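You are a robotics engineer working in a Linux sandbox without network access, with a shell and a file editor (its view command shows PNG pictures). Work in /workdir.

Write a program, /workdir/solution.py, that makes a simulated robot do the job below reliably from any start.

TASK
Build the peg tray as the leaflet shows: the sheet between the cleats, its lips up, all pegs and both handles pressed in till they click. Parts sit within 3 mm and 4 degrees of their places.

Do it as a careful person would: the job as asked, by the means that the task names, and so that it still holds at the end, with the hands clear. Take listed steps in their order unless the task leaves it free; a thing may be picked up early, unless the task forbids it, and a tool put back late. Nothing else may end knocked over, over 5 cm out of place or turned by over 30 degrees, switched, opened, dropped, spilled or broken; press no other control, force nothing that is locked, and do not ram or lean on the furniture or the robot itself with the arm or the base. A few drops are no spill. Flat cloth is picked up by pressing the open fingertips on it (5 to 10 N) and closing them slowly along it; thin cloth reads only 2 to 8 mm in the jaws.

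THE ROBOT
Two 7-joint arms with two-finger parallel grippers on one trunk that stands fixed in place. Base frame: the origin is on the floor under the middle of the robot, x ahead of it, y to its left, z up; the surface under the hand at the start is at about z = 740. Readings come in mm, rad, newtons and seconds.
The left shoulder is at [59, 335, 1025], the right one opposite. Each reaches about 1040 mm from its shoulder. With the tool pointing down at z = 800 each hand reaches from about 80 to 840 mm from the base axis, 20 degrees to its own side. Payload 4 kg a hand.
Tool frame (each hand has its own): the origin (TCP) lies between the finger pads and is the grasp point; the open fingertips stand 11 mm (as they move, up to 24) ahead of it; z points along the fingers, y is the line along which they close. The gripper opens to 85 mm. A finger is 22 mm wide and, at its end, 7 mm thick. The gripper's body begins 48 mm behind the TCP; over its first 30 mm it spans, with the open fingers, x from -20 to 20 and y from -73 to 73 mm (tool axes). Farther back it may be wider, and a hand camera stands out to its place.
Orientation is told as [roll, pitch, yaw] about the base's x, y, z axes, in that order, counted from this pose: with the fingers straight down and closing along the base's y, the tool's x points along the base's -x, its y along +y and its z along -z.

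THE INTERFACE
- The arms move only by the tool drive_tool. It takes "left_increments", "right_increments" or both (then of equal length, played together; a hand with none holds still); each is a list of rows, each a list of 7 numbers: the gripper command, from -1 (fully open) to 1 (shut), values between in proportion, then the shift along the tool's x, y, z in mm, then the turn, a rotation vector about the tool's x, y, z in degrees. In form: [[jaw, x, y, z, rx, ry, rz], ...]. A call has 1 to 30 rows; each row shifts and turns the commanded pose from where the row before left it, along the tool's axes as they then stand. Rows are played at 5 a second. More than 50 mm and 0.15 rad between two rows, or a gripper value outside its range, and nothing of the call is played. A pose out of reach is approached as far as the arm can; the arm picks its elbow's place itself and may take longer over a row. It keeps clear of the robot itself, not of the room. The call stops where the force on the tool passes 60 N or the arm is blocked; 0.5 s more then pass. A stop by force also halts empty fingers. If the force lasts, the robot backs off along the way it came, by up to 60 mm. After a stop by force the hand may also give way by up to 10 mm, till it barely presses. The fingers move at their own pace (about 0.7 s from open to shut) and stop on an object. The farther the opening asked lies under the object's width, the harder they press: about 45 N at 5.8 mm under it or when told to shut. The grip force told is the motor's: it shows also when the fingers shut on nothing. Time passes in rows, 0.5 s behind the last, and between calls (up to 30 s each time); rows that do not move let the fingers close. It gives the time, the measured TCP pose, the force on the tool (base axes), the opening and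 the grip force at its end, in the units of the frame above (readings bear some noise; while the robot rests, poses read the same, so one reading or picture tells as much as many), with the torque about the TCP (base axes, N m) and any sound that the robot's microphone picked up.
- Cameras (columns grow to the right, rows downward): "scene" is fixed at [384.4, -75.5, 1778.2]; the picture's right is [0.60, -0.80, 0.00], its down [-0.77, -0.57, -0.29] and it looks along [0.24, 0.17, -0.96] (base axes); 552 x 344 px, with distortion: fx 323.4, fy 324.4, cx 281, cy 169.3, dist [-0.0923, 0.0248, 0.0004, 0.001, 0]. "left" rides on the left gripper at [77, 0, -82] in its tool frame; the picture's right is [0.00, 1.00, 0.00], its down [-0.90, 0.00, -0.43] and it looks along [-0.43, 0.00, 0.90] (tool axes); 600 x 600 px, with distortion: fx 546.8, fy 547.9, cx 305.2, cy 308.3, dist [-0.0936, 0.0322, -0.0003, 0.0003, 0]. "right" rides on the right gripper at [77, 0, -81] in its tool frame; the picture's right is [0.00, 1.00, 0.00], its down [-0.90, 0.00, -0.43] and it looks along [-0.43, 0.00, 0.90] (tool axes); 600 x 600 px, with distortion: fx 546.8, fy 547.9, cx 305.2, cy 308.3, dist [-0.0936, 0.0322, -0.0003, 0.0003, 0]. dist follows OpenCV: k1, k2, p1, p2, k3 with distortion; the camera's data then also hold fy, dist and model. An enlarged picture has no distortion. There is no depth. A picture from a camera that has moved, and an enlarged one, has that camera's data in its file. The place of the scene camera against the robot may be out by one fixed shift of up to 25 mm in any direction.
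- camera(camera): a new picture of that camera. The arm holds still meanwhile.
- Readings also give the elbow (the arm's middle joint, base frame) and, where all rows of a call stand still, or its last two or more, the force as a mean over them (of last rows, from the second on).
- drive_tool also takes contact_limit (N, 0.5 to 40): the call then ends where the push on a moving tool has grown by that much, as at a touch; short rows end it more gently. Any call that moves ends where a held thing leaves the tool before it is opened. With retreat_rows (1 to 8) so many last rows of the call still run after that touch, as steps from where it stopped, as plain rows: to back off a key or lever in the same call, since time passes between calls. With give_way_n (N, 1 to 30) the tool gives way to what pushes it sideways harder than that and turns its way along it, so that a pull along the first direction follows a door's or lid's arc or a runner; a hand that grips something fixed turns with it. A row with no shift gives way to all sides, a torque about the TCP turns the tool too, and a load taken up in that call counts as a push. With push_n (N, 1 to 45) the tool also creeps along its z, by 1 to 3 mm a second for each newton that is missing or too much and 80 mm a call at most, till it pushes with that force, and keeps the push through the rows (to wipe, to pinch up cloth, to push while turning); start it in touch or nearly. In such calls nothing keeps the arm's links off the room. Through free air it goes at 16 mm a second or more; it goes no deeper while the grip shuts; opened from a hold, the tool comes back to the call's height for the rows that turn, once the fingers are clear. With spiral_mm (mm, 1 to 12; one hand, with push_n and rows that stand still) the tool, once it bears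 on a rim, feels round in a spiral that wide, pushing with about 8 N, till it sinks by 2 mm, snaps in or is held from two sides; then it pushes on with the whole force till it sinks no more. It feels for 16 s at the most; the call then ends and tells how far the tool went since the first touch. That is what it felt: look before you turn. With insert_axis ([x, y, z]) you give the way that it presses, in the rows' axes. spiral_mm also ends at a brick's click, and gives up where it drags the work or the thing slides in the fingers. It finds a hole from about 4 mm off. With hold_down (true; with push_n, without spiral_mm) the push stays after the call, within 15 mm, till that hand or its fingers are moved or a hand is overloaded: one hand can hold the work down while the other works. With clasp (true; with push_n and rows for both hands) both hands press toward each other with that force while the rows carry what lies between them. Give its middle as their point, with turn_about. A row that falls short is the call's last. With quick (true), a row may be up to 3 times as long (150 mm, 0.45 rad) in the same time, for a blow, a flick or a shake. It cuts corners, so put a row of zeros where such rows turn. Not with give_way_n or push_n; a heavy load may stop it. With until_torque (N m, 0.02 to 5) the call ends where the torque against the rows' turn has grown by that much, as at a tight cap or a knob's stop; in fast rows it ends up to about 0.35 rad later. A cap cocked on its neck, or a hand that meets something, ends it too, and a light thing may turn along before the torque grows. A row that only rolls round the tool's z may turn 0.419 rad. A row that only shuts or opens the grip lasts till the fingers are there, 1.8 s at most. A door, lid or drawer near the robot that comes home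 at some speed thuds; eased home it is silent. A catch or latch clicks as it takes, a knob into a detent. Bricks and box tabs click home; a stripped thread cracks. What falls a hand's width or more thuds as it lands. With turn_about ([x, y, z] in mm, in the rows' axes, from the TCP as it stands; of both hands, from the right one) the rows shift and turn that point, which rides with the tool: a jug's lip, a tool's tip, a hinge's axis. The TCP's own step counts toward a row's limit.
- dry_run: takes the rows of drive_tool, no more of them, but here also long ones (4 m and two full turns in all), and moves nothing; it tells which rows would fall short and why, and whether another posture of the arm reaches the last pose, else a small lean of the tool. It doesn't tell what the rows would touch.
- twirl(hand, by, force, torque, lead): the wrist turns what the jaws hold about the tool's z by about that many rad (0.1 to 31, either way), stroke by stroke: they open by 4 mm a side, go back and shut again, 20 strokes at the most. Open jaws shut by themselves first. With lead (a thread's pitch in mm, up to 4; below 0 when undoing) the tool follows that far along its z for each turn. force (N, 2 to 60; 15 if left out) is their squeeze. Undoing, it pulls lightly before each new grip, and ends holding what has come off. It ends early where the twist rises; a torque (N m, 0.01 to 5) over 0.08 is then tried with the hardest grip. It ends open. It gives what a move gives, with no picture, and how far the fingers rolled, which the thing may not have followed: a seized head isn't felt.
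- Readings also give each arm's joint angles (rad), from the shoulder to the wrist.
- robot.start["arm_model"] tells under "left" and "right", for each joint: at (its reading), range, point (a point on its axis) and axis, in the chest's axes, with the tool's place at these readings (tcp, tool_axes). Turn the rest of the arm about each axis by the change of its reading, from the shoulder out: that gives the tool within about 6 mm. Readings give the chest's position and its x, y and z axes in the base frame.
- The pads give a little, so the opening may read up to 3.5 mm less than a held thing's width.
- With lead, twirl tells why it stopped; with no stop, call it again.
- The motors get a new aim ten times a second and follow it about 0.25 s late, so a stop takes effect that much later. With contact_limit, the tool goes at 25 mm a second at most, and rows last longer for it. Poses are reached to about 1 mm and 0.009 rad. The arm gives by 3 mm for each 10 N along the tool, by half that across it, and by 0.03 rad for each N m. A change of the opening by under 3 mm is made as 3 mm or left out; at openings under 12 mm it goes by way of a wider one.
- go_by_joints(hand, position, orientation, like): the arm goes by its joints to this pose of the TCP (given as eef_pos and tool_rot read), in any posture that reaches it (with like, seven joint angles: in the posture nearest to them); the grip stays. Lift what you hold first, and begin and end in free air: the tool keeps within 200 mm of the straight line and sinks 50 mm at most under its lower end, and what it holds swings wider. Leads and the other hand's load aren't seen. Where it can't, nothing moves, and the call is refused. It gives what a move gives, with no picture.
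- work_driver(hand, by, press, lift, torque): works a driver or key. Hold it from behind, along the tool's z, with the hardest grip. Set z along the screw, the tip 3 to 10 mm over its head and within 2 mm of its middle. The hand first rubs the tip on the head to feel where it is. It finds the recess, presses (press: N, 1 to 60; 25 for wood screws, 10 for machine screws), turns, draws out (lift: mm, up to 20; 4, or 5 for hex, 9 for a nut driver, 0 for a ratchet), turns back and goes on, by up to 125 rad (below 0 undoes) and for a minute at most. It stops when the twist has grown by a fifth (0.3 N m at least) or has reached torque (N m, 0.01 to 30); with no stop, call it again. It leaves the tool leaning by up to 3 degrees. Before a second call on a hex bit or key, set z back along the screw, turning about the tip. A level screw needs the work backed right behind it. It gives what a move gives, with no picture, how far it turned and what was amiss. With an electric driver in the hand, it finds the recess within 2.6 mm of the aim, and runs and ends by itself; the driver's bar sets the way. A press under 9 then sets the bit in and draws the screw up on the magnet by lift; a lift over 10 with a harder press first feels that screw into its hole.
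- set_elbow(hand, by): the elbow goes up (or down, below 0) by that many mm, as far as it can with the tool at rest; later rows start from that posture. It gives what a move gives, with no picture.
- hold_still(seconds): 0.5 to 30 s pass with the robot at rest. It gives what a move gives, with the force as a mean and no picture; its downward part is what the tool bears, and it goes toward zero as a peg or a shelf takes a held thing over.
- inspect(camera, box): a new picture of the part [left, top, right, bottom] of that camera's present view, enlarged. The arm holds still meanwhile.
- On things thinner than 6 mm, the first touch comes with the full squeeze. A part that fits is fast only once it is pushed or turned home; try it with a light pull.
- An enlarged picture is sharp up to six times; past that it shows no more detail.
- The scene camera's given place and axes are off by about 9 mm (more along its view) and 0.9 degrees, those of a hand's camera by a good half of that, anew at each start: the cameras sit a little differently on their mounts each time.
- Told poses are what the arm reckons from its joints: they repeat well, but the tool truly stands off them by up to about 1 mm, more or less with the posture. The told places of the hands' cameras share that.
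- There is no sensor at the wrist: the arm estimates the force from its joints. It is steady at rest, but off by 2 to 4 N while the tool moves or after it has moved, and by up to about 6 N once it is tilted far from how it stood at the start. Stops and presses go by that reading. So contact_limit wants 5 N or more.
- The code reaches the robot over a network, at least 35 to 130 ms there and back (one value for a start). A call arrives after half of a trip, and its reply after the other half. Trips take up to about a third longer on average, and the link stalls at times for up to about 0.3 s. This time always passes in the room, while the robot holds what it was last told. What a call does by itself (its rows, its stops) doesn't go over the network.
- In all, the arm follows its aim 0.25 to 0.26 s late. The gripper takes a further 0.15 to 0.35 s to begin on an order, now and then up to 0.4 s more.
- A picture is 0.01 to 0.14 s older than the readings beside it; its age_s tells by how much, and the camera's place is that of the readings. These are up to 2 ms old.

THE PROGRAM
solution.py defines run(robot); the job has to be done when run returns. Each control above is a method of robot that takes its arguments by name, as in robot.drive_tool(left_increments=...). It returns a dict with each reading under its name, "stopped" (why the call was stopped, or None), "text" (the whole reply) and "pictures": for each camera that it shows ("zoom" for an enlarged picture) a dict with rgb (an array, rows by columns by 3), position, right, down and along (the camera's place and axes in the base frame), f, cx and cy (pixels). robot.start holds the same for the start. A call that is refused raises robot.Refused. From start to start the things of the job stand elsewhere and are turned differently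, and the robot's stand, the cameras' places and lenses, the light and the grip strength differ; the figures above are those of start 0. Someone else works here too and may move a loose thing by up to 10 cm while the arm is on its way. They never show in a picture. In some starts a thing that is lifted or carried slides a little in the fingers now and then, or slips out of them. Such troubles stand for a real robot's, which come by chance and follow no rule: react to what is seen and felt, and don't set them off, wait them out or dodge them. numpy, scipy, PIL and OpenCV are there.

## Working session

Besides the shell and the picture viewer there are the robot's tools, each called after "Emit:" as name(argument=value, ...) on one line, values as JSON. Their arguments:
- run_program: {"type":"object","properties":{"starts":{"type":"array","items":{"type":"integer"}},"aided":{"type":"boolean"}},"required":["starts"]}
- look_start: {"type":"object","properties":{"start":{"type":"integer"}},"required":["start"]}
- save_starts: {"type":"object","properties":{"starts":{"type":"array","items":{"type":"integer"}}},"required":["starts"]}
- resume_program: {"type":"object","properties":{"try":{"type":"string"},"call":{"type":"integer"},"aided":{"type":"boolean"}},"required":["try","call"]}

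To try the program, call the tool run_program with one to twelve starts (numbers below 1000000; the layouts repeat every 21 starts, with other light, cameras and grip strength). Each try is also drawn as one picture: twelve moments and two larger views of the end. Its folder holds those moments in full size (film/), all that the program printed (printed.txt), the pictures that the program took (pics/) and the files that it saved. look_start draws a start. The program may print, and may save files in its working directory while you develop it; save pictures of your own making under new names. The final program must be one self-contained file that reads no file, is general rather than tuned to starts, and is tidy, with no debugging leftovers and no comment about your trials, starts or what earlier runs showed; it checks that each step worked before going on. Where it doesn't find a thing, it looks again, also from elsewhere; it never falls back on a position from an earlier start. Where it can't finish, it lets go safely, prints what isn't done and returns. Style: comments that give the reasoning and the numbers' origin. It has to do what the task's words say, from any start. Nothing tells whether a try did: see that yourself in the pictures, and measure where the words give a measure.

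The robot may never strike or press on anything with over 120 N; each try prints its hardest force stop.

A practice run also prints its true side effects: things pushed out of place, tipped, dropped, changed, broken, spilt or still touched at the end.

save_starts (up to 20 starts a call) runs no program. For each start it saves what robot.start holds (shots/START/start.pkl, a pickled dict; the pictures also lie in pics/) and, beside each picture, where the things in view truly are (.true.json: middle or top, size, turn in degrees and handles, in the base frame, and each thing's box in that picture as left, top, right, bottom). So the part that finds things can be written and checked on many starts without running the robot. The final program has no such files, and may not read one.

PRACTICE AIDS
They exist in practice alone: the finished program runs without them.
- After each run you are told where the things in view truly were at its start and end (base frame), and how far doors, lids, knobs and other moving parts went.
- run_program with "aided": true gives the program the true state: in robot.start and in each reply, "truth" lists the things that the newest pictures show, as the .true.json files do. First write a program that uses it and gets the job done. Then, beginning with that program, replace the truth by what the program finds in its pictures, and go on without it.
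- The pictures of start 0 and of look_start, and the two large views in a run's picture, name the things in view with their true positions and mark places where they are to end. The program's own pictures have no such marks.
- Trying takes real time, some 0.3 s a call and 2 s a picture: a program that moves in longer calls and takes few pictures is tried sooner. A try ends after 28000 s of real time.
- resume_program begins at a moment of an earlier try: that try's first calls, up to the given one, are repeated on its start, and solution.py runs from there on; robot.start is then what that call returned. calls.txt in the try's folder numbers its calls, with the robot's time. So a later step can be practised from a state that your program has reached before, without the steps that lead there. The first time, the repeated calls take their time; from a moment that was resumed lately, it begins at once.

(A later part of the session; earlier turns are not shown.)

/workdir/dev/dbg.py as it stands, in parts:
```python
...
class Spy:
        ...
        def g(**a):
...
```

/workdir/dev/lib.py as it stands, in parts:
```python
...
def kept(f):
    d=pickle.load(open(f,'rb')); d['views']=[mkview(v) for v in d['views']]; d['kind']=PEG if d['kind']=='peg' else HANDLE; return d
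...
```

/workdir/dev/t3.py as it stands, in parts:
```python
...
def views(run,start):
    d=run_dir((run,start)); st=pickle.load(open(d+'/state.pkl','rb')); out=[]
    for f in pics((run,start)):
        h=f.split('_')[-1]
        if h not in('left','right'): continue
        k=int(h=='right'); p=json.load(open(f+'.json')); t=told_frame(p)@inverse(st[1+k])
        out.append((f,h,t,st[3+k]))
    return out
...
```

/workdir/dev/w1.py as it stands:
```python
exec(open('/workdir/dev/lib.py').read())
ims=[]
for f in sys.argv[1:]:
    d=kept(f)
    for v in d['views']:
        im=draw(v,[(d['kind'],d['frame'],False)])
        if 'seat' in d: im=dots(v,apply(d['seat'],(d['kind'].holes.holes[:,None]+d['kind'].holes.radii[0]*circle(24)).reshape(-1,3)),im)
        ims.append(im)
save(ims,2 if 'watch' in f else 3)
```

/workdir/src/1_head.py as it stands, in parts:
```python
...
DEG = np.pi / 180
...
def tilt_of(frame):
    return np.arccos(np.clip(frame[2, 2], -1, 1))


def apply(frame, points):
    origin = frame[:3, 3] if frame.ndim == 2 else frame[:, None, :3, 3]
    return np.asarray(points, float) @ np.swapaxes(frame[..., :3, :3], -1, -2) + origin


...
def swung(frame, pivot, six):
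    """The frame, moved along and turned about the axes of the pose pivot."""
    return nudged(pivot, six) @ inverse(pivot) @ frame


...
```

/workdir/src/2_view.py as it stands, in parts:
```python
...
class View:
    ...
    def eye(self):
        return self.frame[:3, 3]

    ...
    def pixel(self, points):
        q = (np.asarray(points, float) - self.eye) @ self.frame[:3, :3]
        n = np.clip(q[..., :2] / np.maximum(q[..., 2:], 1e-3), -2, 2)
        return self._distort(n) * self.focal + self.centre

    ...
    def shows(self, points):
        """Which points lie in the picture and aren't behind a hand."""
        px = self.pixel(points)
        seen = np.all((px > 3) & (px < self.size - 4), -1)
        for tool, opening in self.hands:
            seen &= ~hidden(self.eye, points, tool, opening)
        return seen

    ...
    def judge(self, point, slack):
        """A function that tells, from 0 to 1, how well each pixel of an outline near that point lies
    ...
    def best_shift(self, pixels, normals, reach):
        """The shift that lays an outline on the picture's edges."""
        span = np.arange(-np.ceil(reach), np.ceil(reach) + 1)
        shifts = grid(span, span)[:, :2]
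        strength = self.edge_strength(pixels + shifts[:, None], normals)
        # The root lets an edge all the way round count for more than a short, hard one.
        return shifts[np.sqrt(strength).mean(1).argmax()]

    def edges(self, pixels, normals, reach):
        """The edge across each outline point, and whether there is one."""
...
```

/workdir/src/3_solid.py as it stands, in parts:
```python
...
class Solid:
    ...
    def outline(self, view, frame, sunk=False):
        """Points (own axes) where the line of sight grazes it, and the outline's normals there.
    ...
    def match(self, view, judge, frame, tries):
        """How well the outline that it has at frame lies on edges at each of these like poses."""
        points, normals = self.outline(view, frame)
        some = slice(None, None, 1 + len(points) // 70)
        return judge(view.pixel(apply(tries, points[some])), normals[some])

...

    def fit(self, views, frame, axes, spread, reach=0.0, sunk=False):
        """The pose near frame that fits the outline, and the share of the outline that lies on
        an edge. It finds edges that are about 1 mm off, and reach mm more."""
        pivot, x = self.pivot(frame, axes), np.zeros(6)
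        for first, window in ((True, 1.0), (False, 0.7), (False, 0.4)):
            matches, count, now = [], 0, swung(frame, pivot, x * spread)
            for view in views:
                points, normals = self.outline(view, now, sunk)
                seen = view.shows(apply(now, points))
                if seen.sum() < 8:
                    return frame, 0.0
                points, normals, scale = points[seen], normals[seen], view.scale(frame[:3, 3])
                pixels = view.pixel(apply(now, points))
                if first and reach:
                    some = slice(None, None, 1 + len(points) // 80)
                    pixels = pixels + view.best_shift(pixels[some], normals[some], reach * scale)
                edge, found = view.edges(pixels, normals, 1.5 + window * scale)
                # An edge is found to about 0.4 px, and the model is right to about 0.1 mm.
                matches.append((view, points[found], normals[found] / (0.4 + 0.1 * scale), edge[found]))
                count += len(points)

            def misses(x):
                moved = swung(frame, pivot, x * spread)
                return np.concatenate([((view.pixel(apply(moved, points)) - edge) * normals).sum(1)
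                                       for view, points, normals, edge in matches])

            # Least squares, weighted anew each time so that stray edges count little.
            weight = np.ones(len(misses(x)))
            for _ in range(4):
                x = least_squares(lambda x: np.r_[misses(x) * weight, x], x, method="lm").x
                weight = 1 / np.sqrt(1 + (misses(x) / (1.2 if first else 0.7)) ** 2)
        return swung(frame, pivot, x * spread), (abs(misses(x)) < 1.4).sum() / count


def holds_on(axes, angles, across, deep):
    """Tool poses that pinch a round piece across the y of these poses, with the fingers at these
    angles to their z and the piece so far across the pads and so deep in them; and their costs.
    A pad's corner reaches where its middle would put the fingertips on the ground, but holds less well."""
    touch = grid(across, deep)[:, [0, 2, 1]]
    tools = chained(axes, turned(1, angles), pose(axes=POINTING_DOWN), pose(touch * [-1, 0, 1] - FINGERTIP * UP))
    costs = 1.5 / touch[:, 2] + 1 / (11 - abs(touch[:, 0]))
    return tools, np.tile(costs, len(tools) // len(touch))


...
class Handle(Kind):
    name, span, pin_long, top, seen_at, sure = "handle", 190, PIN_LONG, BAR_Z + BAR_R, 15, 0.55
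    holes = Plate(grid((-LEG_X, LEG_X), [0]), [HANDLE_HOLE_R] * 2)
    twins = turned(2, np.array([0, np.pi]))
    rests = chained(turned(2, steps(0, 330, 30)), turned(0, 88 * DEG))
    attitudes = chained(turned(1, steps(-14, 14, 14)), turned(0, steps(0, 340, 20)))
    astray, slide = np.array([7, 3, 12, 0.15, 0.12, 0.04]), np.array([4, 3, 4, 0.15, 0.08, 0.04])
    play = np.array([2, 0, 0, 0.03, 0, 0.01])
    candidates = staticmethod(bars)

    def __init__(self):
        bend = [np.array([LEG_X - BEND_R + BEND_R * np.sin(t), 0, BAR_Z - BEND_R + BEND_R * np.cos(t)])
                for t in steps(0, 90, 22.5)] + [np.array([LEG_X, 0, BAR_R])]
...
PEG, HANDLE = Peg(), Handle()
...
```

```bash
cd /workdir; grep -v "^pressed True\|^refit\|^calibr\|^found\|^hints\|   view \|REFUSED" runs/028_start23/log.txt | sed -n '3,$p' | cut -c1-260; grep "^refit" runs/028_start2[23]/log.txt | awk '{print $NF}' | tr '\n' ' '
```

```text
depth [ 0.05  0.39 -0.27]
   lifted 55 23.9 l 94.70 <[734.9 513.8 822. ] y-179.5 t5.1> aim-err [ 0.3  0.  -0.3] F [1.1, -0.7, -4.8] o 2.30 
sheet in board 6 <[ 0.6  1.2 11.1] y0.3 t0.1> droop 2.59 slid <[ 0.2  2.  -1.3] y0.3 t0.3> board <[ 0.2 -0.2 -0. ] y-0.0 t0.0>
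sheet in board 6 <[0.4 0.2 7.6] y0.3 t0.0> droop 2.28 slid <[-0.5  0.   0.3] y0.0 t0.1> board <[ 0.1 -0.2 -0. ] y-0.0 t0.0>
sheet in board 6 <[-0.2  0.2  7.7] y0.0 t0.0> droop 2.28 slid <[-0.1 -0.2  0.6] y-0.0 t0.4> board <[ 0.2 -0.3 -0. ] y-0.0 t0.0>
is_laid <[-0.3  0.1 -0.3] y-0.2 t0.3> 0.61
CALL 62
PART 1 67 139.20
plan left stop 0 cost 0.44 true True hold <[ 0.   0.  24.3] y0.0 t0.0> pick <[ 604.8 -101.6  782.3] y138.4 t0.0> put <[605.5 129.6 782.3] y161.2 t0.0> goal tilt 0.00
own 0.94 <[-0.4 -0.   0. ] y0.0 t0.0> 0.34
   #1 true-believed [0.46 0.28 0.1 ] tilt 0
PART 2 101 191.60
plan left stop 0 cost 0.36 true True hold <[ 0.   0.  24.3] y0.0 t0.0> pick <[ 554.7 -101.7  782.3] y141.0 t0.0> put <[603.7 227.8 782.3] y171.2 t0.0> goal tilt 0.00
own 0.72 <[0.5 0.  0. ] y-0.0 t0.0> 0.53
   #2 true-believed [0.04 0.32 0.3 ] tilt 0
PART 3 137 243.80
plan left stop 0 cost 0.74 true True hold <[ 1.7  0.  25.9] y0.0 t5.0> pick <[ 603.6 -148.6  783.9] y140.6 t5.0> put <[704.2 132.8 783.9] y161.2 t5.0> goal tilt 0.00
own 0.95 <[-0.2 -0.  -0. ] y0.0 t0.0> 0.23
   #3 true-believed [ 0.57  0.07 -0.6 ] tilt 0
PART 4 171 292.50
plan left stop 0 cost 0.42 true True hold <[ 0.   0.  24.3] y0.0 t0.0> pick <[ 554.8 -149.8  782.3] y131.6 t0.0> put <[704.4 230.1 782.3] y171.1 t0.0> goal tilt 0.00
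own 1.00 <[ 0.8 -0.   0. ] y0.0 t0.0> 0.74
   #4 true-believed [-0.66  0.11  0.9 ] tilt 1
PART 5 205 342.90
plan left stop 0 cost 1.15 true True hold <[ 0.2  0.  26.6] y0.0 t15.0> pick <[ 604.8 -197.5  784.6] y131.2 t15.0> put <[806.  134.3 784.6] y161.1 t15.0> goal tilt 0.00
own 0.89 <[ 0.8 -0.  -0. ] y0.0 t0.0> 0.79
   #5 true-believed [ 0.01 -0.2   0.5 ] tilt 0
PART 6 242 395.60
plan left stop 0 cost 0.89 true True hold <[ 3.4  0.  25.7] y0.0 t10.0> pick <[ 552.4 -195.3  783.7] y131.5 t10.0> put <[800.8 232.6 783.7] y171.1 t10.0> goal tilt 0.00
own 0.95 <[0.5 0.  0. ] y-0.0 t0.0> 0.47
   #6 true-believed [ 0.3  -0.22  0.3 ] tilt 1
PART 7 279 450.40
plan left stop 0 cost 1.99 true True hold <[ 2.2 -5.1 52.9] y3.2 t32.1> pick <[ 737.3 -109.1  808.9] y-176.6 t32.1> put <[857.6 181.1 808.9] y-85.7 t32.1> goal tilt 0.00
SETBACK part 7 of 8, a handle it isn't where it was 287
studied handle <[ 739.5 -114.4  756.1] y0.2 t0.2> tilt 0.23 share 0.57 gap -1.97
   #7 true-found [ 0.43 -0.69 -0.12] tilt 0 
plan left stop 0 cost 2.00 true True hold <[-2.2  5.1 52.9] y-176.8 t32.1> pick <[ 737.4 -109.   811. ] y-176.5 t32.3> put <[858.1 181.5 808.9] y-85.8 t32.1> goal tilt 0.00
watched 2 share 0.70 in seat <[ 0.1 -1.3 27.6] y0.1 t3.3> slid <[1.2 0.7 2.7] y0.7 t3.0> SLID
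   #8 true-found [ 1.82 -0.55  0.47] tilt 3 3.32 
PART 8 351 617.00
plan right stop 0 cost 0.57 true True hold <[-1.1  0.  54.4] y-180.0 t6.0> pick <[ 738.7 -184.4  810.4] y-179.8 t6.0> put <[548.9 177.3 810.4] y-89.0 t6.0> goal tilt 0.00
      NOTE [370 drive_tool 656.0] stopped in row 8 (right hand): the held thing left the tool; the commanded pose is now the measured one
SETBACK part 8 of 8, a handle it slipped out of the jaws 370
studied handle <[893.3 199.7 751.9] y88.8 t26.0> tilt 26.01 share 0.29 gap -2.47
   #9 true-found [-23.22 -11.29   5.99] tilt 0 WRONG
studied handle <[ 735.7 -176.1  723.3] y0.1 t42.1> tilt 42.05 share 0.21 gap None
   #10 true-found [ -4.73 101.87  18.63] tilt 116 WRONG
studied handle <[ 730.6 -103.1  764.4] y178.5 t64.1> tilt 115.94 share 0.64 gap -0.87
   #11 true-found [-0.03 -0.93 -0.08] tilt 116 
plan left stop 9 cost 7.78 true True hold <[50.  20.2 17.1] y-90.0 t84.0> pick <[681.3 -77.7 776. ] y88.6 t31.9> put <[620.8 476.9 767.3] y150.0 t4.0> goal tilt 88.00
studied handle <[ 734.7 -175.   721.8] y0.2 t41.8> tilt 41.79 share 0.22 gap 2.21
   #12 true-found [128.21 371.68  39.08] tilt 0 WRONG
studied handle <[659.8 512.3 746.5] y-119.8 t88.1> tilt 91.88 share 0.48 gap -0.16
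   #13 true-found [0.7  0.19 0.1 ] tilt 92 
studied handle <[650.8 244.5 795.9] y179.7 t41.0> tilt 139.04 share 0.31 gap -2.45
   #14 true-found [212.55 -72.98  -6.58] tilt 0 WRONG
studied handle <[704.  272.  729.2] y0.6 t2.3> tilt 2.30 share 0.28 gap -2.35
   #15 true-found [159.01 -87.19  26.82] tilt 0 WRONG
studied handle <[ 604.5 -132.7  715.9] y90.2 t19.1> tilt 19.07 share 0.18 gap -2.50
   #16 true-found [252.28 316.75  41.14] tilt 0 WRONG
studied handle <[761.4 112.2 732.9] y0.8 t26.1> tilt 26.07 share 0.21 gap 0.49
   #17 true-found [101.46  80.16  25.08] tilt 0 WRONG
plan left stop 8 cost 6.08 true True hold <[ 0.  20.3 44. ] y180.0 t90.0> pick <[621.  534.6 765.5] y-119.9 t1.9> put <[638.4 545.5 768.3] y-150.0 t2.0> goal tilt 88.00
SETBACK part 8 of 8, a handle the jaws shut to 0.0 mm instead of 9.8 501
studied handle <[ 735.1 -177.7  719.7] y0.1 t37.6> tilt 37.61 share 0.20 gap 1.61
   #18 true-found [127.91 373.33  40.25] tilt 0 WRONG
studied handle <[642.3 244.4 730.6] y0.4 t41.0> tilt 40.97 share 0.32 gap -2.50
   #19 true-found [220.45 -72.9   30.02] tilt 0 WRONG
studied handle <[671.6 275.3 720.4] y0.3 t1.9> tilt 1.86 share 0.25 gap -2.49
   #20 true-found [191.21 -90.72  35.64] tilt 0 WRONG
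studied handle <[568.3 549.9 746.9] y-121.1 t88.1> tilt 91.93 share 0.51 gap 0.03
   #21 true-found [-0.05  0.24 -0.23] tilt 92 
studied handle <[ 603.9 -131.9  799.3] y-89.6 t20.5> tilt 159.46 share 0.20 gap -2.47
   #22 true-found [252.43 315.84  -6.48] tilt 0 WRONG
studied handle <[760.2 248.1 730.4] y0.9 t39.6> tilt 39.64 share 0.31 gap -2.50
   #23 true-found [102.99 -76.26  29.93] tilt 0 WRONG
plan left stop 7 cost 6.01 true True hold <[ 0.  20.3 44. ] y180.0 t90.0> pick <[530.1 573.  765.6] y-121.3 t1.9> put <[660.  545.3 768.3] y180.0 t2.0> goal tilt 88.00
studied handle <[ 731.6 -174.4  775.7] y179.4 t41.7> tilt 138.31 share 0.20 gap -2.50
   #24 true-found [132.07 371.02  13.46] tilt 0 WRONG
studied handle <[659.4 502.5 746. ] y179.9 t88.8> tilt 91.23 share 0.57 gap -0.61
   #25 true-found [ 0.55 -0.51  0.45] tilt 92 
plan left stop 8 cost 6.03 true True hold <[ 0.  20.3 44. ] y180.0 t90.0> pick <[659.5 546.9 765.9] y179.8 t1.2> put <[638.4 539.5 768.3] y-150.0 t2.0> goal tilt 88.00
studied handle <[895.3 199.3 750. ] y88.4 t26.6> tilt 26.62 share 0.27 gap -2.32
   #26 true-found [-24.8  -11.18   7.98] tilt 0 WRONG
studied handle <[ 739.  -190.1  714.4] y0.3 t20.2> tilt 20.17 share 0.27 gap 1.39
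   #27 true-found [123.99 380.63  42.75] tilt 0 WRONG
studied handle <[659.6 502.3 748.7] y-151.2 t83.4> tilt 96.56 share 0.41 gap -1.69
   #28 true-found [-0.32  0.31 -0.57] tilt 92 
studied handle <[669.7 276.  720.8] y0.5 t2.8> tilt 2.82 share 0.28 gap -2.44
   #29 true-found [193.21 -91.03  35.2 ] tilt 0 WRONG
studied handle <[648.7 244.9 731.7] y0.6 t41.1> tilt 41.06 share 0.32 gap -2.49
   #30 true-found [214.22 -73.36  28.96] tilt 0 WRONG
studied handle <[ 605.3 -134.1  718.1] y89.8 t19.4> tilt 19.41 share 0.20 gap -2.50
   #31 true-found [251.48 318.9   38.96] tilt 0 WRONG
plan left stop 0 cost 4.18 true True hold <[ 50.  -16.4  29.1] y90.0 t36.0> pick <[688.2 553.7 762.7] y120.0 t60.6> put <[532.3 127.9 785.1] y1.7 t36.0> goal tilt 0.00
      NOTE [710 drive_tool 1766.7] heard: thud
      NOTE [710 drive_tool 1766.7] stopped in row 13 (left hand): the held thing left the tool; the commanded pose is now the measured one
SETBACK part 8 of 8, a handle it slipped out of the jaws 710
studied handle <[893.3 200.  752.8] y88.8 t26.5> tilt 26.54 share 0.28 gap -2.38
   #32 true-found [-23.16 -11.48   5.21] tilt 0 WRONG
studied handle <[ 743.1 -178.5  718.9] y0.1 t35.8> tilt 35.84 share 0.21 gap 1.33
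   #33 true-found [119.97 373.67  40.75] tilt 0 WRONG
studied handle <[615.3 431.7 746.9] y-35.4 t87.2> tilt 92.85 share 0.49 gap -0.21
   #34 true-found [ 0.69 -0.15  0.05] tilt 92 
studied handle <[652.5 275.1 720.4] y0.5 t2.3> tilt 2.26 share 0.25 gap -2.47
   #35 true-found [-25.26 172.59   6.61] tilt 92 WRONG
studied handle <[ 605.4 -137.5  718.9] y90.3 t19.2> tilt 19.15 share 0.28 gap -2.49
   #36 true-found [251.34 321.47  38.12] tilt 0 WRONG
studied handle <[ 633.5 -161.9  714.9] y90.3 t4.7> tilt 4.69 share 0.28 gap None
   #37 true-found [231.05 345.85  41.2 ] tilt 0 WRONG
plan left stop 2 cost 7.17 true True hold <[50.  20.3 15. ] y90.0 t90.0> pick <[583.8 473.6 766.7] y-125.3 t2.8> put <[710.4 524.6 767.3] y120.0 t2.0> goal tilt 88.00
      NOTE [786 drive_tool 2021.7] heard: thud
      NOTE [786 drive_tool 2021.7] stopped in row 7 (left hand): the held thing left the tool; the commanded pose is now the measured one
SETBACK part 8 of 8, a handle it slipped out of the jaws 786
studied handle <[ 730.4 -161.3  753. ] y0.3 t86.3> tilt 86.27 share 0.23 gap -2.47
   #38 true-found [132.47 364.23  20.73] tilt 0 WRONG
studied handle <[607.3 436.1 746.6] y-45.2 t86.8> tilt 93.19 share 0.43 gap -1.59
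   #39 true-found [0.57 0.25 0.44] tilt 92 
studied handle <[655.  274.1 807.4] y-179.6 t1.2> tilt 178.84 share 0.33 gap -2.29
   #40 true-found [-33.82 176.27 -42.41] tilt 92 WRONG
studied handle <[668.5 243.9 795.4] y-179.9 t42.2> tilt 137.78 share 0.23 gap -1.26
   #41 true-found [-47.27 193.32 -35.37] tilt 92 WRONG
studied handle <[ 618.3 -132.5  714.3] y90.0 t1.8> tilt 1.82 share 0.24 gap -2.49
   #42 true-found [244.14 316.25  41.75] tilt 0 WRONG
studied handle <[760.5 248.1 730.9] y0.8 t39.8> tilt 39.83 share 0.33 gap -2.49
   #43 true-found [102.68 -76.23  29.46] tilt 0 WRONG
plan left stop 8 cost 6.16 true True hold <[ 0.  20.3 44. ] y180.0 t90.0> pick <[638.9 468.2 766. ] y136.0 t3.4> put <[638.4 549.5 768.3] y-150.0 t2.0> goal tilt 88.00
      NOTE [864 drive_tool 2290.4] heard: thud
      NOTE [864 drive_tool 2290.4] stopped in row 7 (left hand): the held thing left the tool; the commanded pose is now the measured one
SETBACK part 8 of 8, a handle it slipped out of the jaws 864
studied handle <[ 734.1 -175.4  722.4] y0.8 t42.0> tilt 42.04 share 0.20 gap 1.89
   #44 true-found [128.37 372.15  38.49] tilt 0 WRONG
studied handle <[602.1 416.8 744. ] y152.4 t87.5> tilt 87.54 share 0.43 gap -1.75
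   #45 true-found [0.36 0.28 1.19] tilt 92 
studied handle <[652.1 271.6 703.7] y0.8 t0.9> tilt 0.87 share 0.30 gap -2.50
   #46 true-found [-41.16 162.14  23.29] tilt 92 WRONG
studied handle <[691.8 258.6 705.8] y1.0 t18.8> tilt 18.79 share 0.31 gap -2.12
   #47 true-found [-80.77 169.33  22.2 ] tilt 92 WRONG
studied handle <[ 727.9 -169.2  716.4] y0.2 t42.0> tilt 42.00 share 0.24 gap -2.13
   #48 true-found [135.07 365.92  44.51] tilt 0 WRONG
studied handle <[ 619.  -132.9  714.7] y89.9 t0.9> tilt 0.85 share 0.21 gap -2.49
   #49 true-found [243.76 316.78  41.33] tilt 0 WRONG
plan left stop 7 cost 6.04 true True hold <[  0.  -20.3  44. ] y-180.0 t90.0> pick <[621.2 455.4 767.9] y153.2 t2.6> put <[660.  543.3 768.3] y-180.0 t2.0> goal tilt 88.00
      NOTE [942 drive_tool 2576.2] stopped in row 9 (left hand): the held thing left the tool; the commanded pose is now the measured one
SETBACK part 8 of 8, a handle it slipped out of the jaws 942
studied handle <[ 730.  -162.1  750.2] y0.3 t82.9> tilt 82.89 share 0.20 gap -2.43
   #50 true-found [132.96 364.96  22.43] tilt 0 WRONG
studied handle <[643.2 243.4 728.3] y0.7 t40.6> tilt 40.60 share 0.28 gap -2.50
   #51 true-found [219.89 -71.73  32.31] tilt 0 WRONG
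studied handle <[657.6 474.8 747. ] y177.2 t84.7> tilt 95.30 share 0.46 gap -2.49
   #52 true-found [-0.22  1.28  0.75] tilt 92 
studied handle <[ 617.2 -132.3  714.7] y90.0 t3.3> tilt 3.32 share 0.27 gap -2.46
   #53 true-found [244.72 315.91  41.32] tilt 0 WRONG
studied handle <[761.2  92.9 727.4] y0.6 t1.9> tilt 1.90 share 0.23 gap -1.69
   #54 true-found [101.72  91.77  28.62] tilt 0 WRONG
studied handle <[650.9 113.4 728.7] y0.8 t36.8> tilt 36.78 share 0.22 gap -2.50
   #55 true-found [212.03  81.97  31.13] tilt 0 WRONG
plan left stop 8 cost 6.18 true True hold <[ 0.  20.2 41.9] y180.0 t84.0> pick <[659.4 518.3 765.7] y178.0 t1.1> put <[639.4 543.6 768.1] y-150.0 t8.0> goal tilt 88.00
DONE False 2888.80 {'go_by_joints': [173, 1164.4], 'drive_tool': [567, 1210.5], 'camera': [90, 129.8], 'dry_run': [18, 35.5], 'inspect': [170, 240.4], 'hold_still': [10, 68.6]} 907.30
1.00 1.00 1.00 1.00 1.00 1.00 0.65 0.58 0.32 0.32 0.38 1.00 1.00 1.00 1.00 1.00 1.00 0.35 0.49 0.55 0.38 0.44 0.41 0.44 0.44 0.48 0.42 0.40 0.45 
```

```bash
cd /workdir; export OMP_NUM_THREADS=1 OPENBLAS_NUM_THREADS=1; python3 dev/w1.py runs/028_start23/stray11.pkl runs/028_start23/stray39.pkl
```

```text
(no output)
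```

View /tmp/a.png

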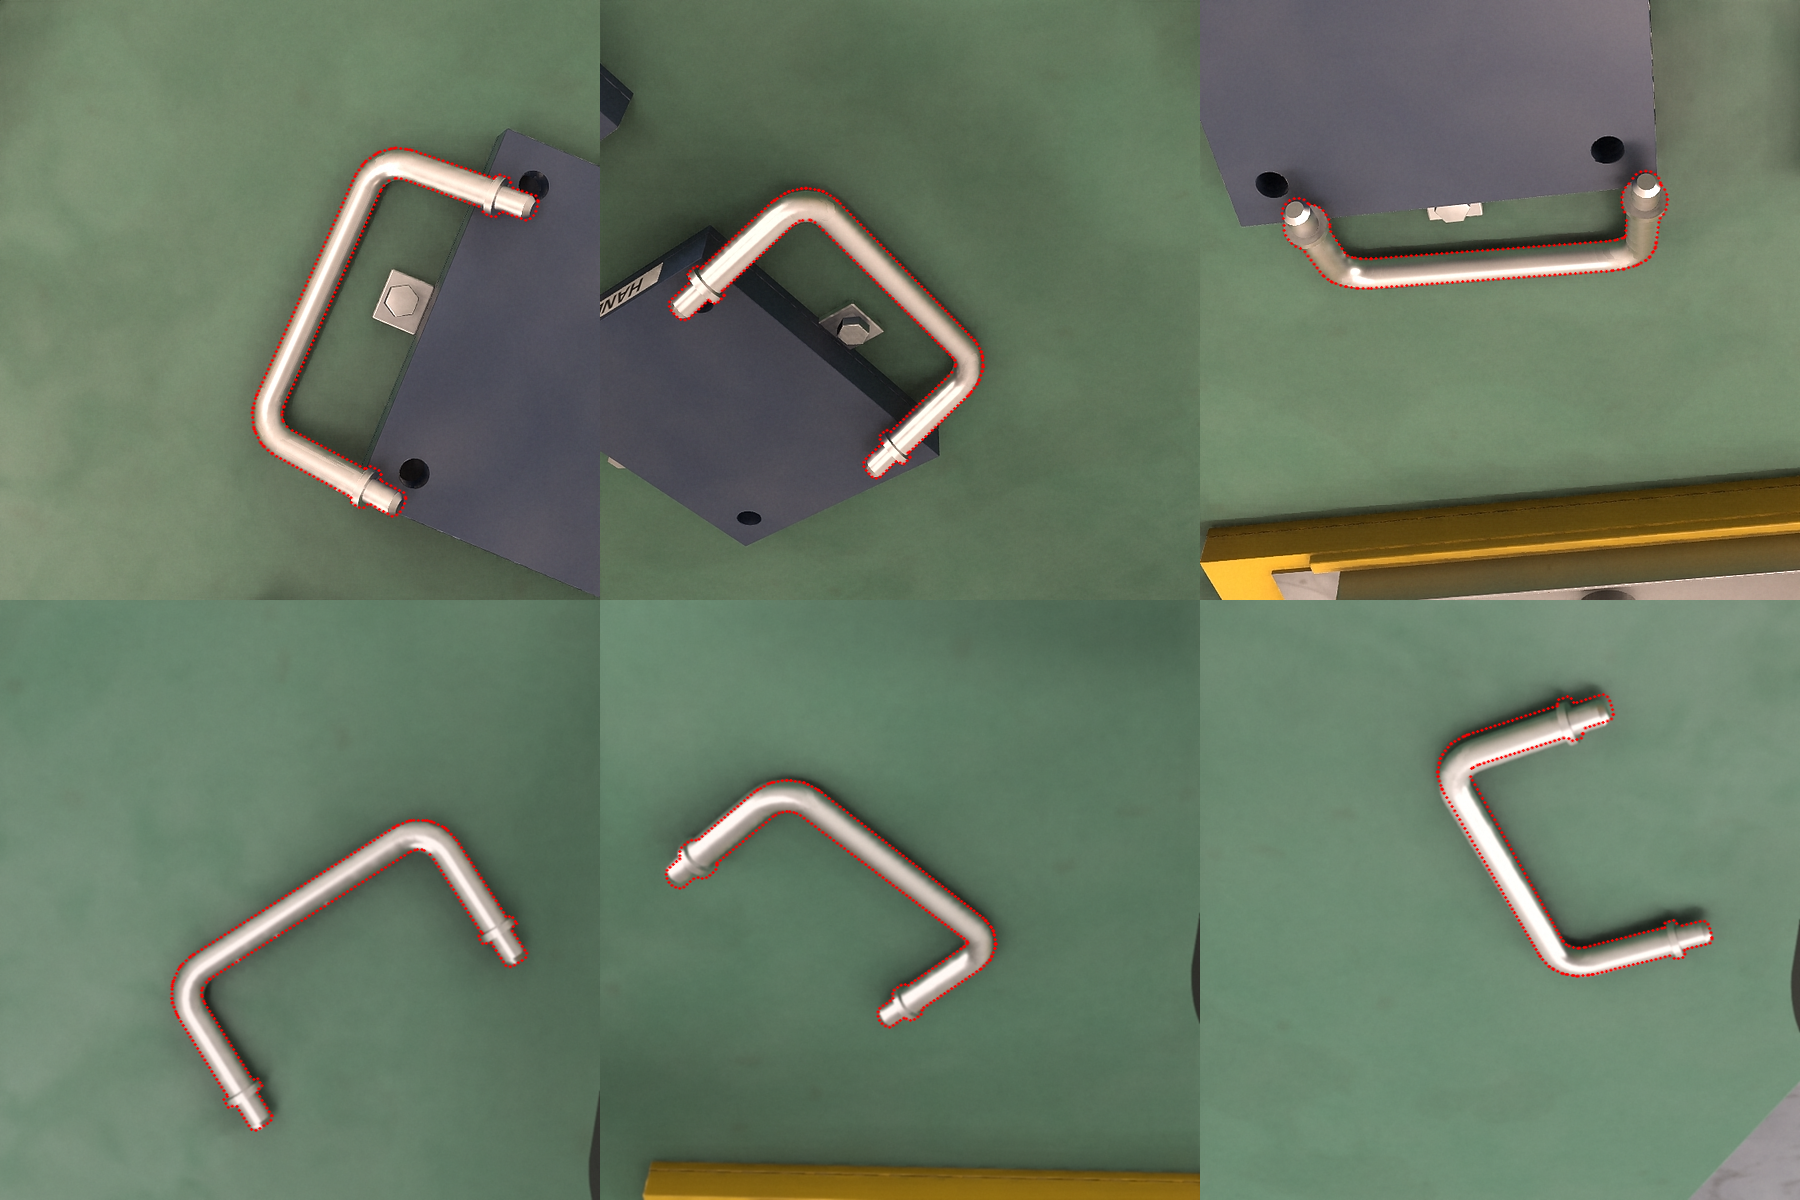

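```bash
cd /workdir; export OMP_NUM_THREADS=1 OPENBLAS_NUM_THREADS=1; grep -A1 "^own" runs/028_start22/log.txt | grep -v "^--" | tail -4;  grep -A1 "^own" runs/028_start23/log.txt | tail -2; python3 - <<'EOF'
def between(f,a,b,new):
    s=open(f).read(); i=s.index(a); j=s.index(b,i) if b else len(s); open(f,'w').write(s[:i]+new+s[j:])
between('src/3_solid.py','    def fit(self','def holds_on(','''    def fit(self, views, frame, axes, spread, reach=0.0, sunk=False):
        """The pose near frame that fits the outline, and the share of the outline that lies on
        an edge. It finds edges that are about 1 mm off, and reach mm more. The unknowns are the
        pose's six, and for each view two for the 0.5 mm by which its camera's place may be off."""
        pivot, x = self.pivot(frame, axes), np.zeros(6 + 2 * len(views))
        scales = [view.scale(frame[:3, 3]) for view in views]

        def placed(x):
            return swung(frame, pivot, x[:6] * spread)

        def pixels(x, k, points):
            return views[k].pixel(apply(placed(x), points)) + 0.5 * scales[k] * x[6 + 2 * k:8 + 2 * k]

        def misses(x):
            return np.concatenate([((pixels(x, k, points) - edge) * normals).sum(1)
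                                   for k, points, normals, edge in matches])

        for first, window in ((True, 1.0), (False, 0.7), (False, 0.5)):
            matches, count = [], 0
            for k, (view, scale) in enumerate(zip(views, scales)):
                points, normals = self.outline(view, placed(x), sunk)
                seen = view.shows(apply(placed(x), points))
                if seen.sum() < 8:
                    return frame, 0.0
                points, normals = points[seen], normals[seen]
                near = pixels(x, k, points)
                if first and reach:
                    some = slice(None, None, 1 + len(points) // 80)
                    near += view.best_shift(near[some], normals[some], reach * scale)
                edge, found = view.edges(near, normals, 1.5 + window * scale)
                # An edge is found to about 0.4 px, and the model is right to about 0.1 mm.
                matches.append((k, points[found], normals[found] / (0.4 + 0.1 * scale), edge[found]))
                count += len(points)
            # Least squares, weighted anew each time so that stray edges count little.
            weight = np.ones(len(misses(x)))
            for _ in range(4):
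                x = least_squares(lambda x: np.r_[misses(x) * weight, x], x, method="lm").x
                weight = 1 / np.sqrt(1 + (misses(x) / (1.2 if first else 0.7)) ** 2)
        return placed(x), (abs(misses(x)) < 1.4).sum() / count


''')
EOF
sed -i 's/turned(0, 88 \* DEG)/turned(0, 92 * DEG)/' src/3_solid.py
cat > dev/w3.py <<'EOF'
exec(open('/workdir/dev/lib.py').read())
for f in sys.argv[1:]:
    d=kept(f); kind,views,fr,t=d['kind'],d['views'],d['frame'],d['truth']
    t0=time.time(); g,s=kind.fit(views,fr,np.eye(3),kind.astray,1); t0=time.time()-t0
    like=[float(kind.match(v,v.judge(apply(g,kind.middle),1.5),g,g[None])[0]) for v in views]
    e=apply(g,[0,0,3.5 if kind is PEG else 19])-t['centre']
    print(f[-14:],'share %.2f'%s,'like',np.array(like),'%.2f'%np.mean(like),*(('err',e,'tilt %.1f'%(tilt_of(g)/DEG),t['tilt']) if np.linalg.norm(e)<4 else ('false',)),'%.1fs'%t0)
EOF
python3 dev/w3.py runs/028_start22/stray1[23].pkl runs/028_start23/stray0*.pkl runs/028_start23/stray[123]*.pkl runs/028_start23/stray{45,52}.pkl
```

```text
own 0.45 <[ 1.6 -1.   0. ] y-2.5 t1.2> 3.12
   #8 true-believed [0.61 1.54 0.71] tilt 1
own 0.46 <[-1.8 -0.1  0. ] y-1.3 t0.2> 1.86
   #10 true-believed [-0.04  0.43  0.2 ] tilt 1
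own 0.95 <[0.5 0.  0. ] y-0.0 t0.0> 0.47
   #6 true-believed [ 0.3  -0.22  0.3 ] tilt 1
22/stray12.pkl share 0.58 like [0.7  0.62 0.66] 0.66 err [ 0.25 -1.34 -0.73] tilt 0.2 0 0.4s
22/stray13.pkl share 0.60 like [0.73 0.62 0.63] 0.66 err [-0.16 -1.06 -0.39] tilt 0.1 0 0.4s
23/stray07.pkl share 0.57 like [0.78 0.7  0.72] 0.73 err [0.01 0.33 0.13] tilt 0.1 0 0.4s
23/stray09.pkl share 0.30 like [0.27 0.57 0.4 ] 0.42 false 0.3s
23/stray10.pkl share 0.27 like [0.34 0.31 0.57] 0.41 false 0.4s
23/stray11.pkl share 0.63 like [0.83 0.77 0.72] 0.77 err [ 0.07  0.84 -0.89] tilt 116.5 116 0.4s
23/stray12.pkl share 0.28 like [0.35 0.31 0.56] 0.41 false 0.4s
23/stray13.pkl share 0.56 like [0.81 0.74 0.64] 0.73 err [-0.51 -0.53 -1.93] tilt 92.4 92 0.4s
23/stray14.pkl share 0.34 like [0.4  0.34 0.5 ] 0.41 false 0.3s
23/stray15.pkl share 0.28 like [0.46 0.3  0.4 ] 0.39 false 0.4s
23/stray16.pkl share 0.33 like [0.41 0.28 0.5 ] 0.40 false 0.3s
23/stray17.pkl share 0.29 like [0.43 0.41 0.48] 0.44 false 0.4s
23/stray18.pkl share 0.27 like [0.33 0.31 0.55] 0.40 false 0.4s
23/stray19.pkl share 0.26 like [0.35 0.49 0.4 ] 0.41 false 0.4s
23/stray20.pkl share 0.28 like [0.46 0.35 0.42] 0.41 false 0.4s
23/stray21.pkl share 0.57 like [0.78 0.71 0.63] 0.70 err [-0.25 -0.06 -3.32] tilt 92.2 92 0.4s
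23/stray22.pkl share 0.26 like [0.41 0.34 0.32] 0.36 false 0.3s
23/stray23.pkl share 0.42 like [0.35 0.48 0.47] 0.44 false 0.4s
23/stray24.pkl share 0.23 like [0.38 0.41 0.36] 0.38 false 0.4s
23/stray25.pkl share 0.63 like [0.82 0.71 0.69] 0.74 err [-0.42  0.18 -1.22] tilt 92.7 92 0.3s
23/stray26.pkl share 0.29 like [0.27 0.57 0.39] 0.41 false 0.5s
23/stray27.pkl share 0.27 like [0.36 0.28 0.46] 0.37 false 0.5s
23/stray28.pkl share 0.56 like [0.82 0.67 0.67] 0.72 err [-0.15 -0.09 -1.76] tilt 95.7 92 0.6s
23/stray29.pkl share 0.34 like [0.46 0.35 0.39] 0.40 false 0.4s
23/stray30.pkl share 0.36 like [0.38 0.46 0.43] 0.43 false 0.4s
23/stray31.pkl share 0.28 like [0.44 0.27 0.51] 0.41 false 0.4s
23/stray32.pkl share 0.29 like [0.27 0.57 0.35] 0.40 false 0.4s
23/stray33.pkl share 0.20 like [0.35 0.22 0.53] 0.37 false 0.4s
23/stray34.pkl share 0.62 like [0.78 0.78 0.66] 0.74 err [-0.64 -0.44 -0.94] tilt 92.4 92 0.5s
23/stray35.pkl share 0.35 like [0.45 0.36 0.43] 0.41 false 0.3s
23/stray36.pkl share 0.30 like [0.41 0.28 0.48] 0.39 false 0.3s
23/stray37.pkl share 0.32 like [0.35 0.34 0.33] 0.34 false 0.4s
23/stray38.pkl share 0.26 like [0.35 0.32 0.48] 0.38 false 0.2s
23/stray39.pkl share 0.55 like [0.8  0.72 0.67] 0.73 err [-0.94  0.05 -1.51] tilt 92.4 92 0.3s
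23/stray45.pkl share 0.53 like [0.79 0.79 0.67] 0.75 err [-0.12 -0.66 -1.11] tilt 92.4 92 0.3s
23/stray52.pkl share 0.64 like [0.84 0.75 0.7 ] 0.76 err [ 0.03 -0.75 -0.86] tilt 92.6 92 0.3s
```

```bash
cd /workdir; export OMP_NUM_THREADS=1 OPENBLAS_NUM_THREADS=1; cat > dev/w4.py <<'EOF'
import re
exec(open('/workdir/dev/lib.py').read())
src=open('src/3_solid.py').read()
D=[kept(f) for f in ['runs/028_start22/stray12.pkl']+['runs/028_start23/stray%02d.pkl'%k for k in (7,11,13,21,25,28,34,39,45,52)]]
for sl in (0.001,0.05,0.1,0.2):
    ns=dict(globals()); exec(src[:src.index('def holds_on')].replace('0.5 * scales[k]','%f * scales[k]'%sl),ns); E=[]
    for d in D:
        g,s=ns['Solid'].fit(d['kind'],d['views'],d['frame'],np.eye(3),d['kind'].astray,1)
        E.append([*(apply(g,[0,0,19])-d['truth']['centre']),tilt_of(g)/DEG-d['truth']['tilt'],s])
    E=np.array(E); print(sl,'mean',E.mean(0),'std',E.std(0),'max',abs(E).max(0))
EOF
python3 dev/w4.py
```

```text
0.001 mean [-0.29  0.01 -0.08  0.05  0.48] std [0.31 0.57 0.18 0.84 0.08] max [0.69 1.36 0.4  1.8  0.62]
0.05 mean [-0.35 -0.   -0.15  0.07  0.54] std [0.35 0.57 0.21 0.44 0.04] max [0.92 1.33 0.49 0.97 0.6 ]
0.1 mean [-0.37 -0.07 -0.32  0.16  0.57] std [0.36 0.55 0.21 0.25 0.05] max [1.03 1.28 0.57 0.49 0.62]
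0.2 mean [-0.37 -0.1  -0.63  0.28  0.59] std [0.36 0.54 0.33 0.15 0.03] max [1.03 1.25 0.98 0.44 0.63]
```

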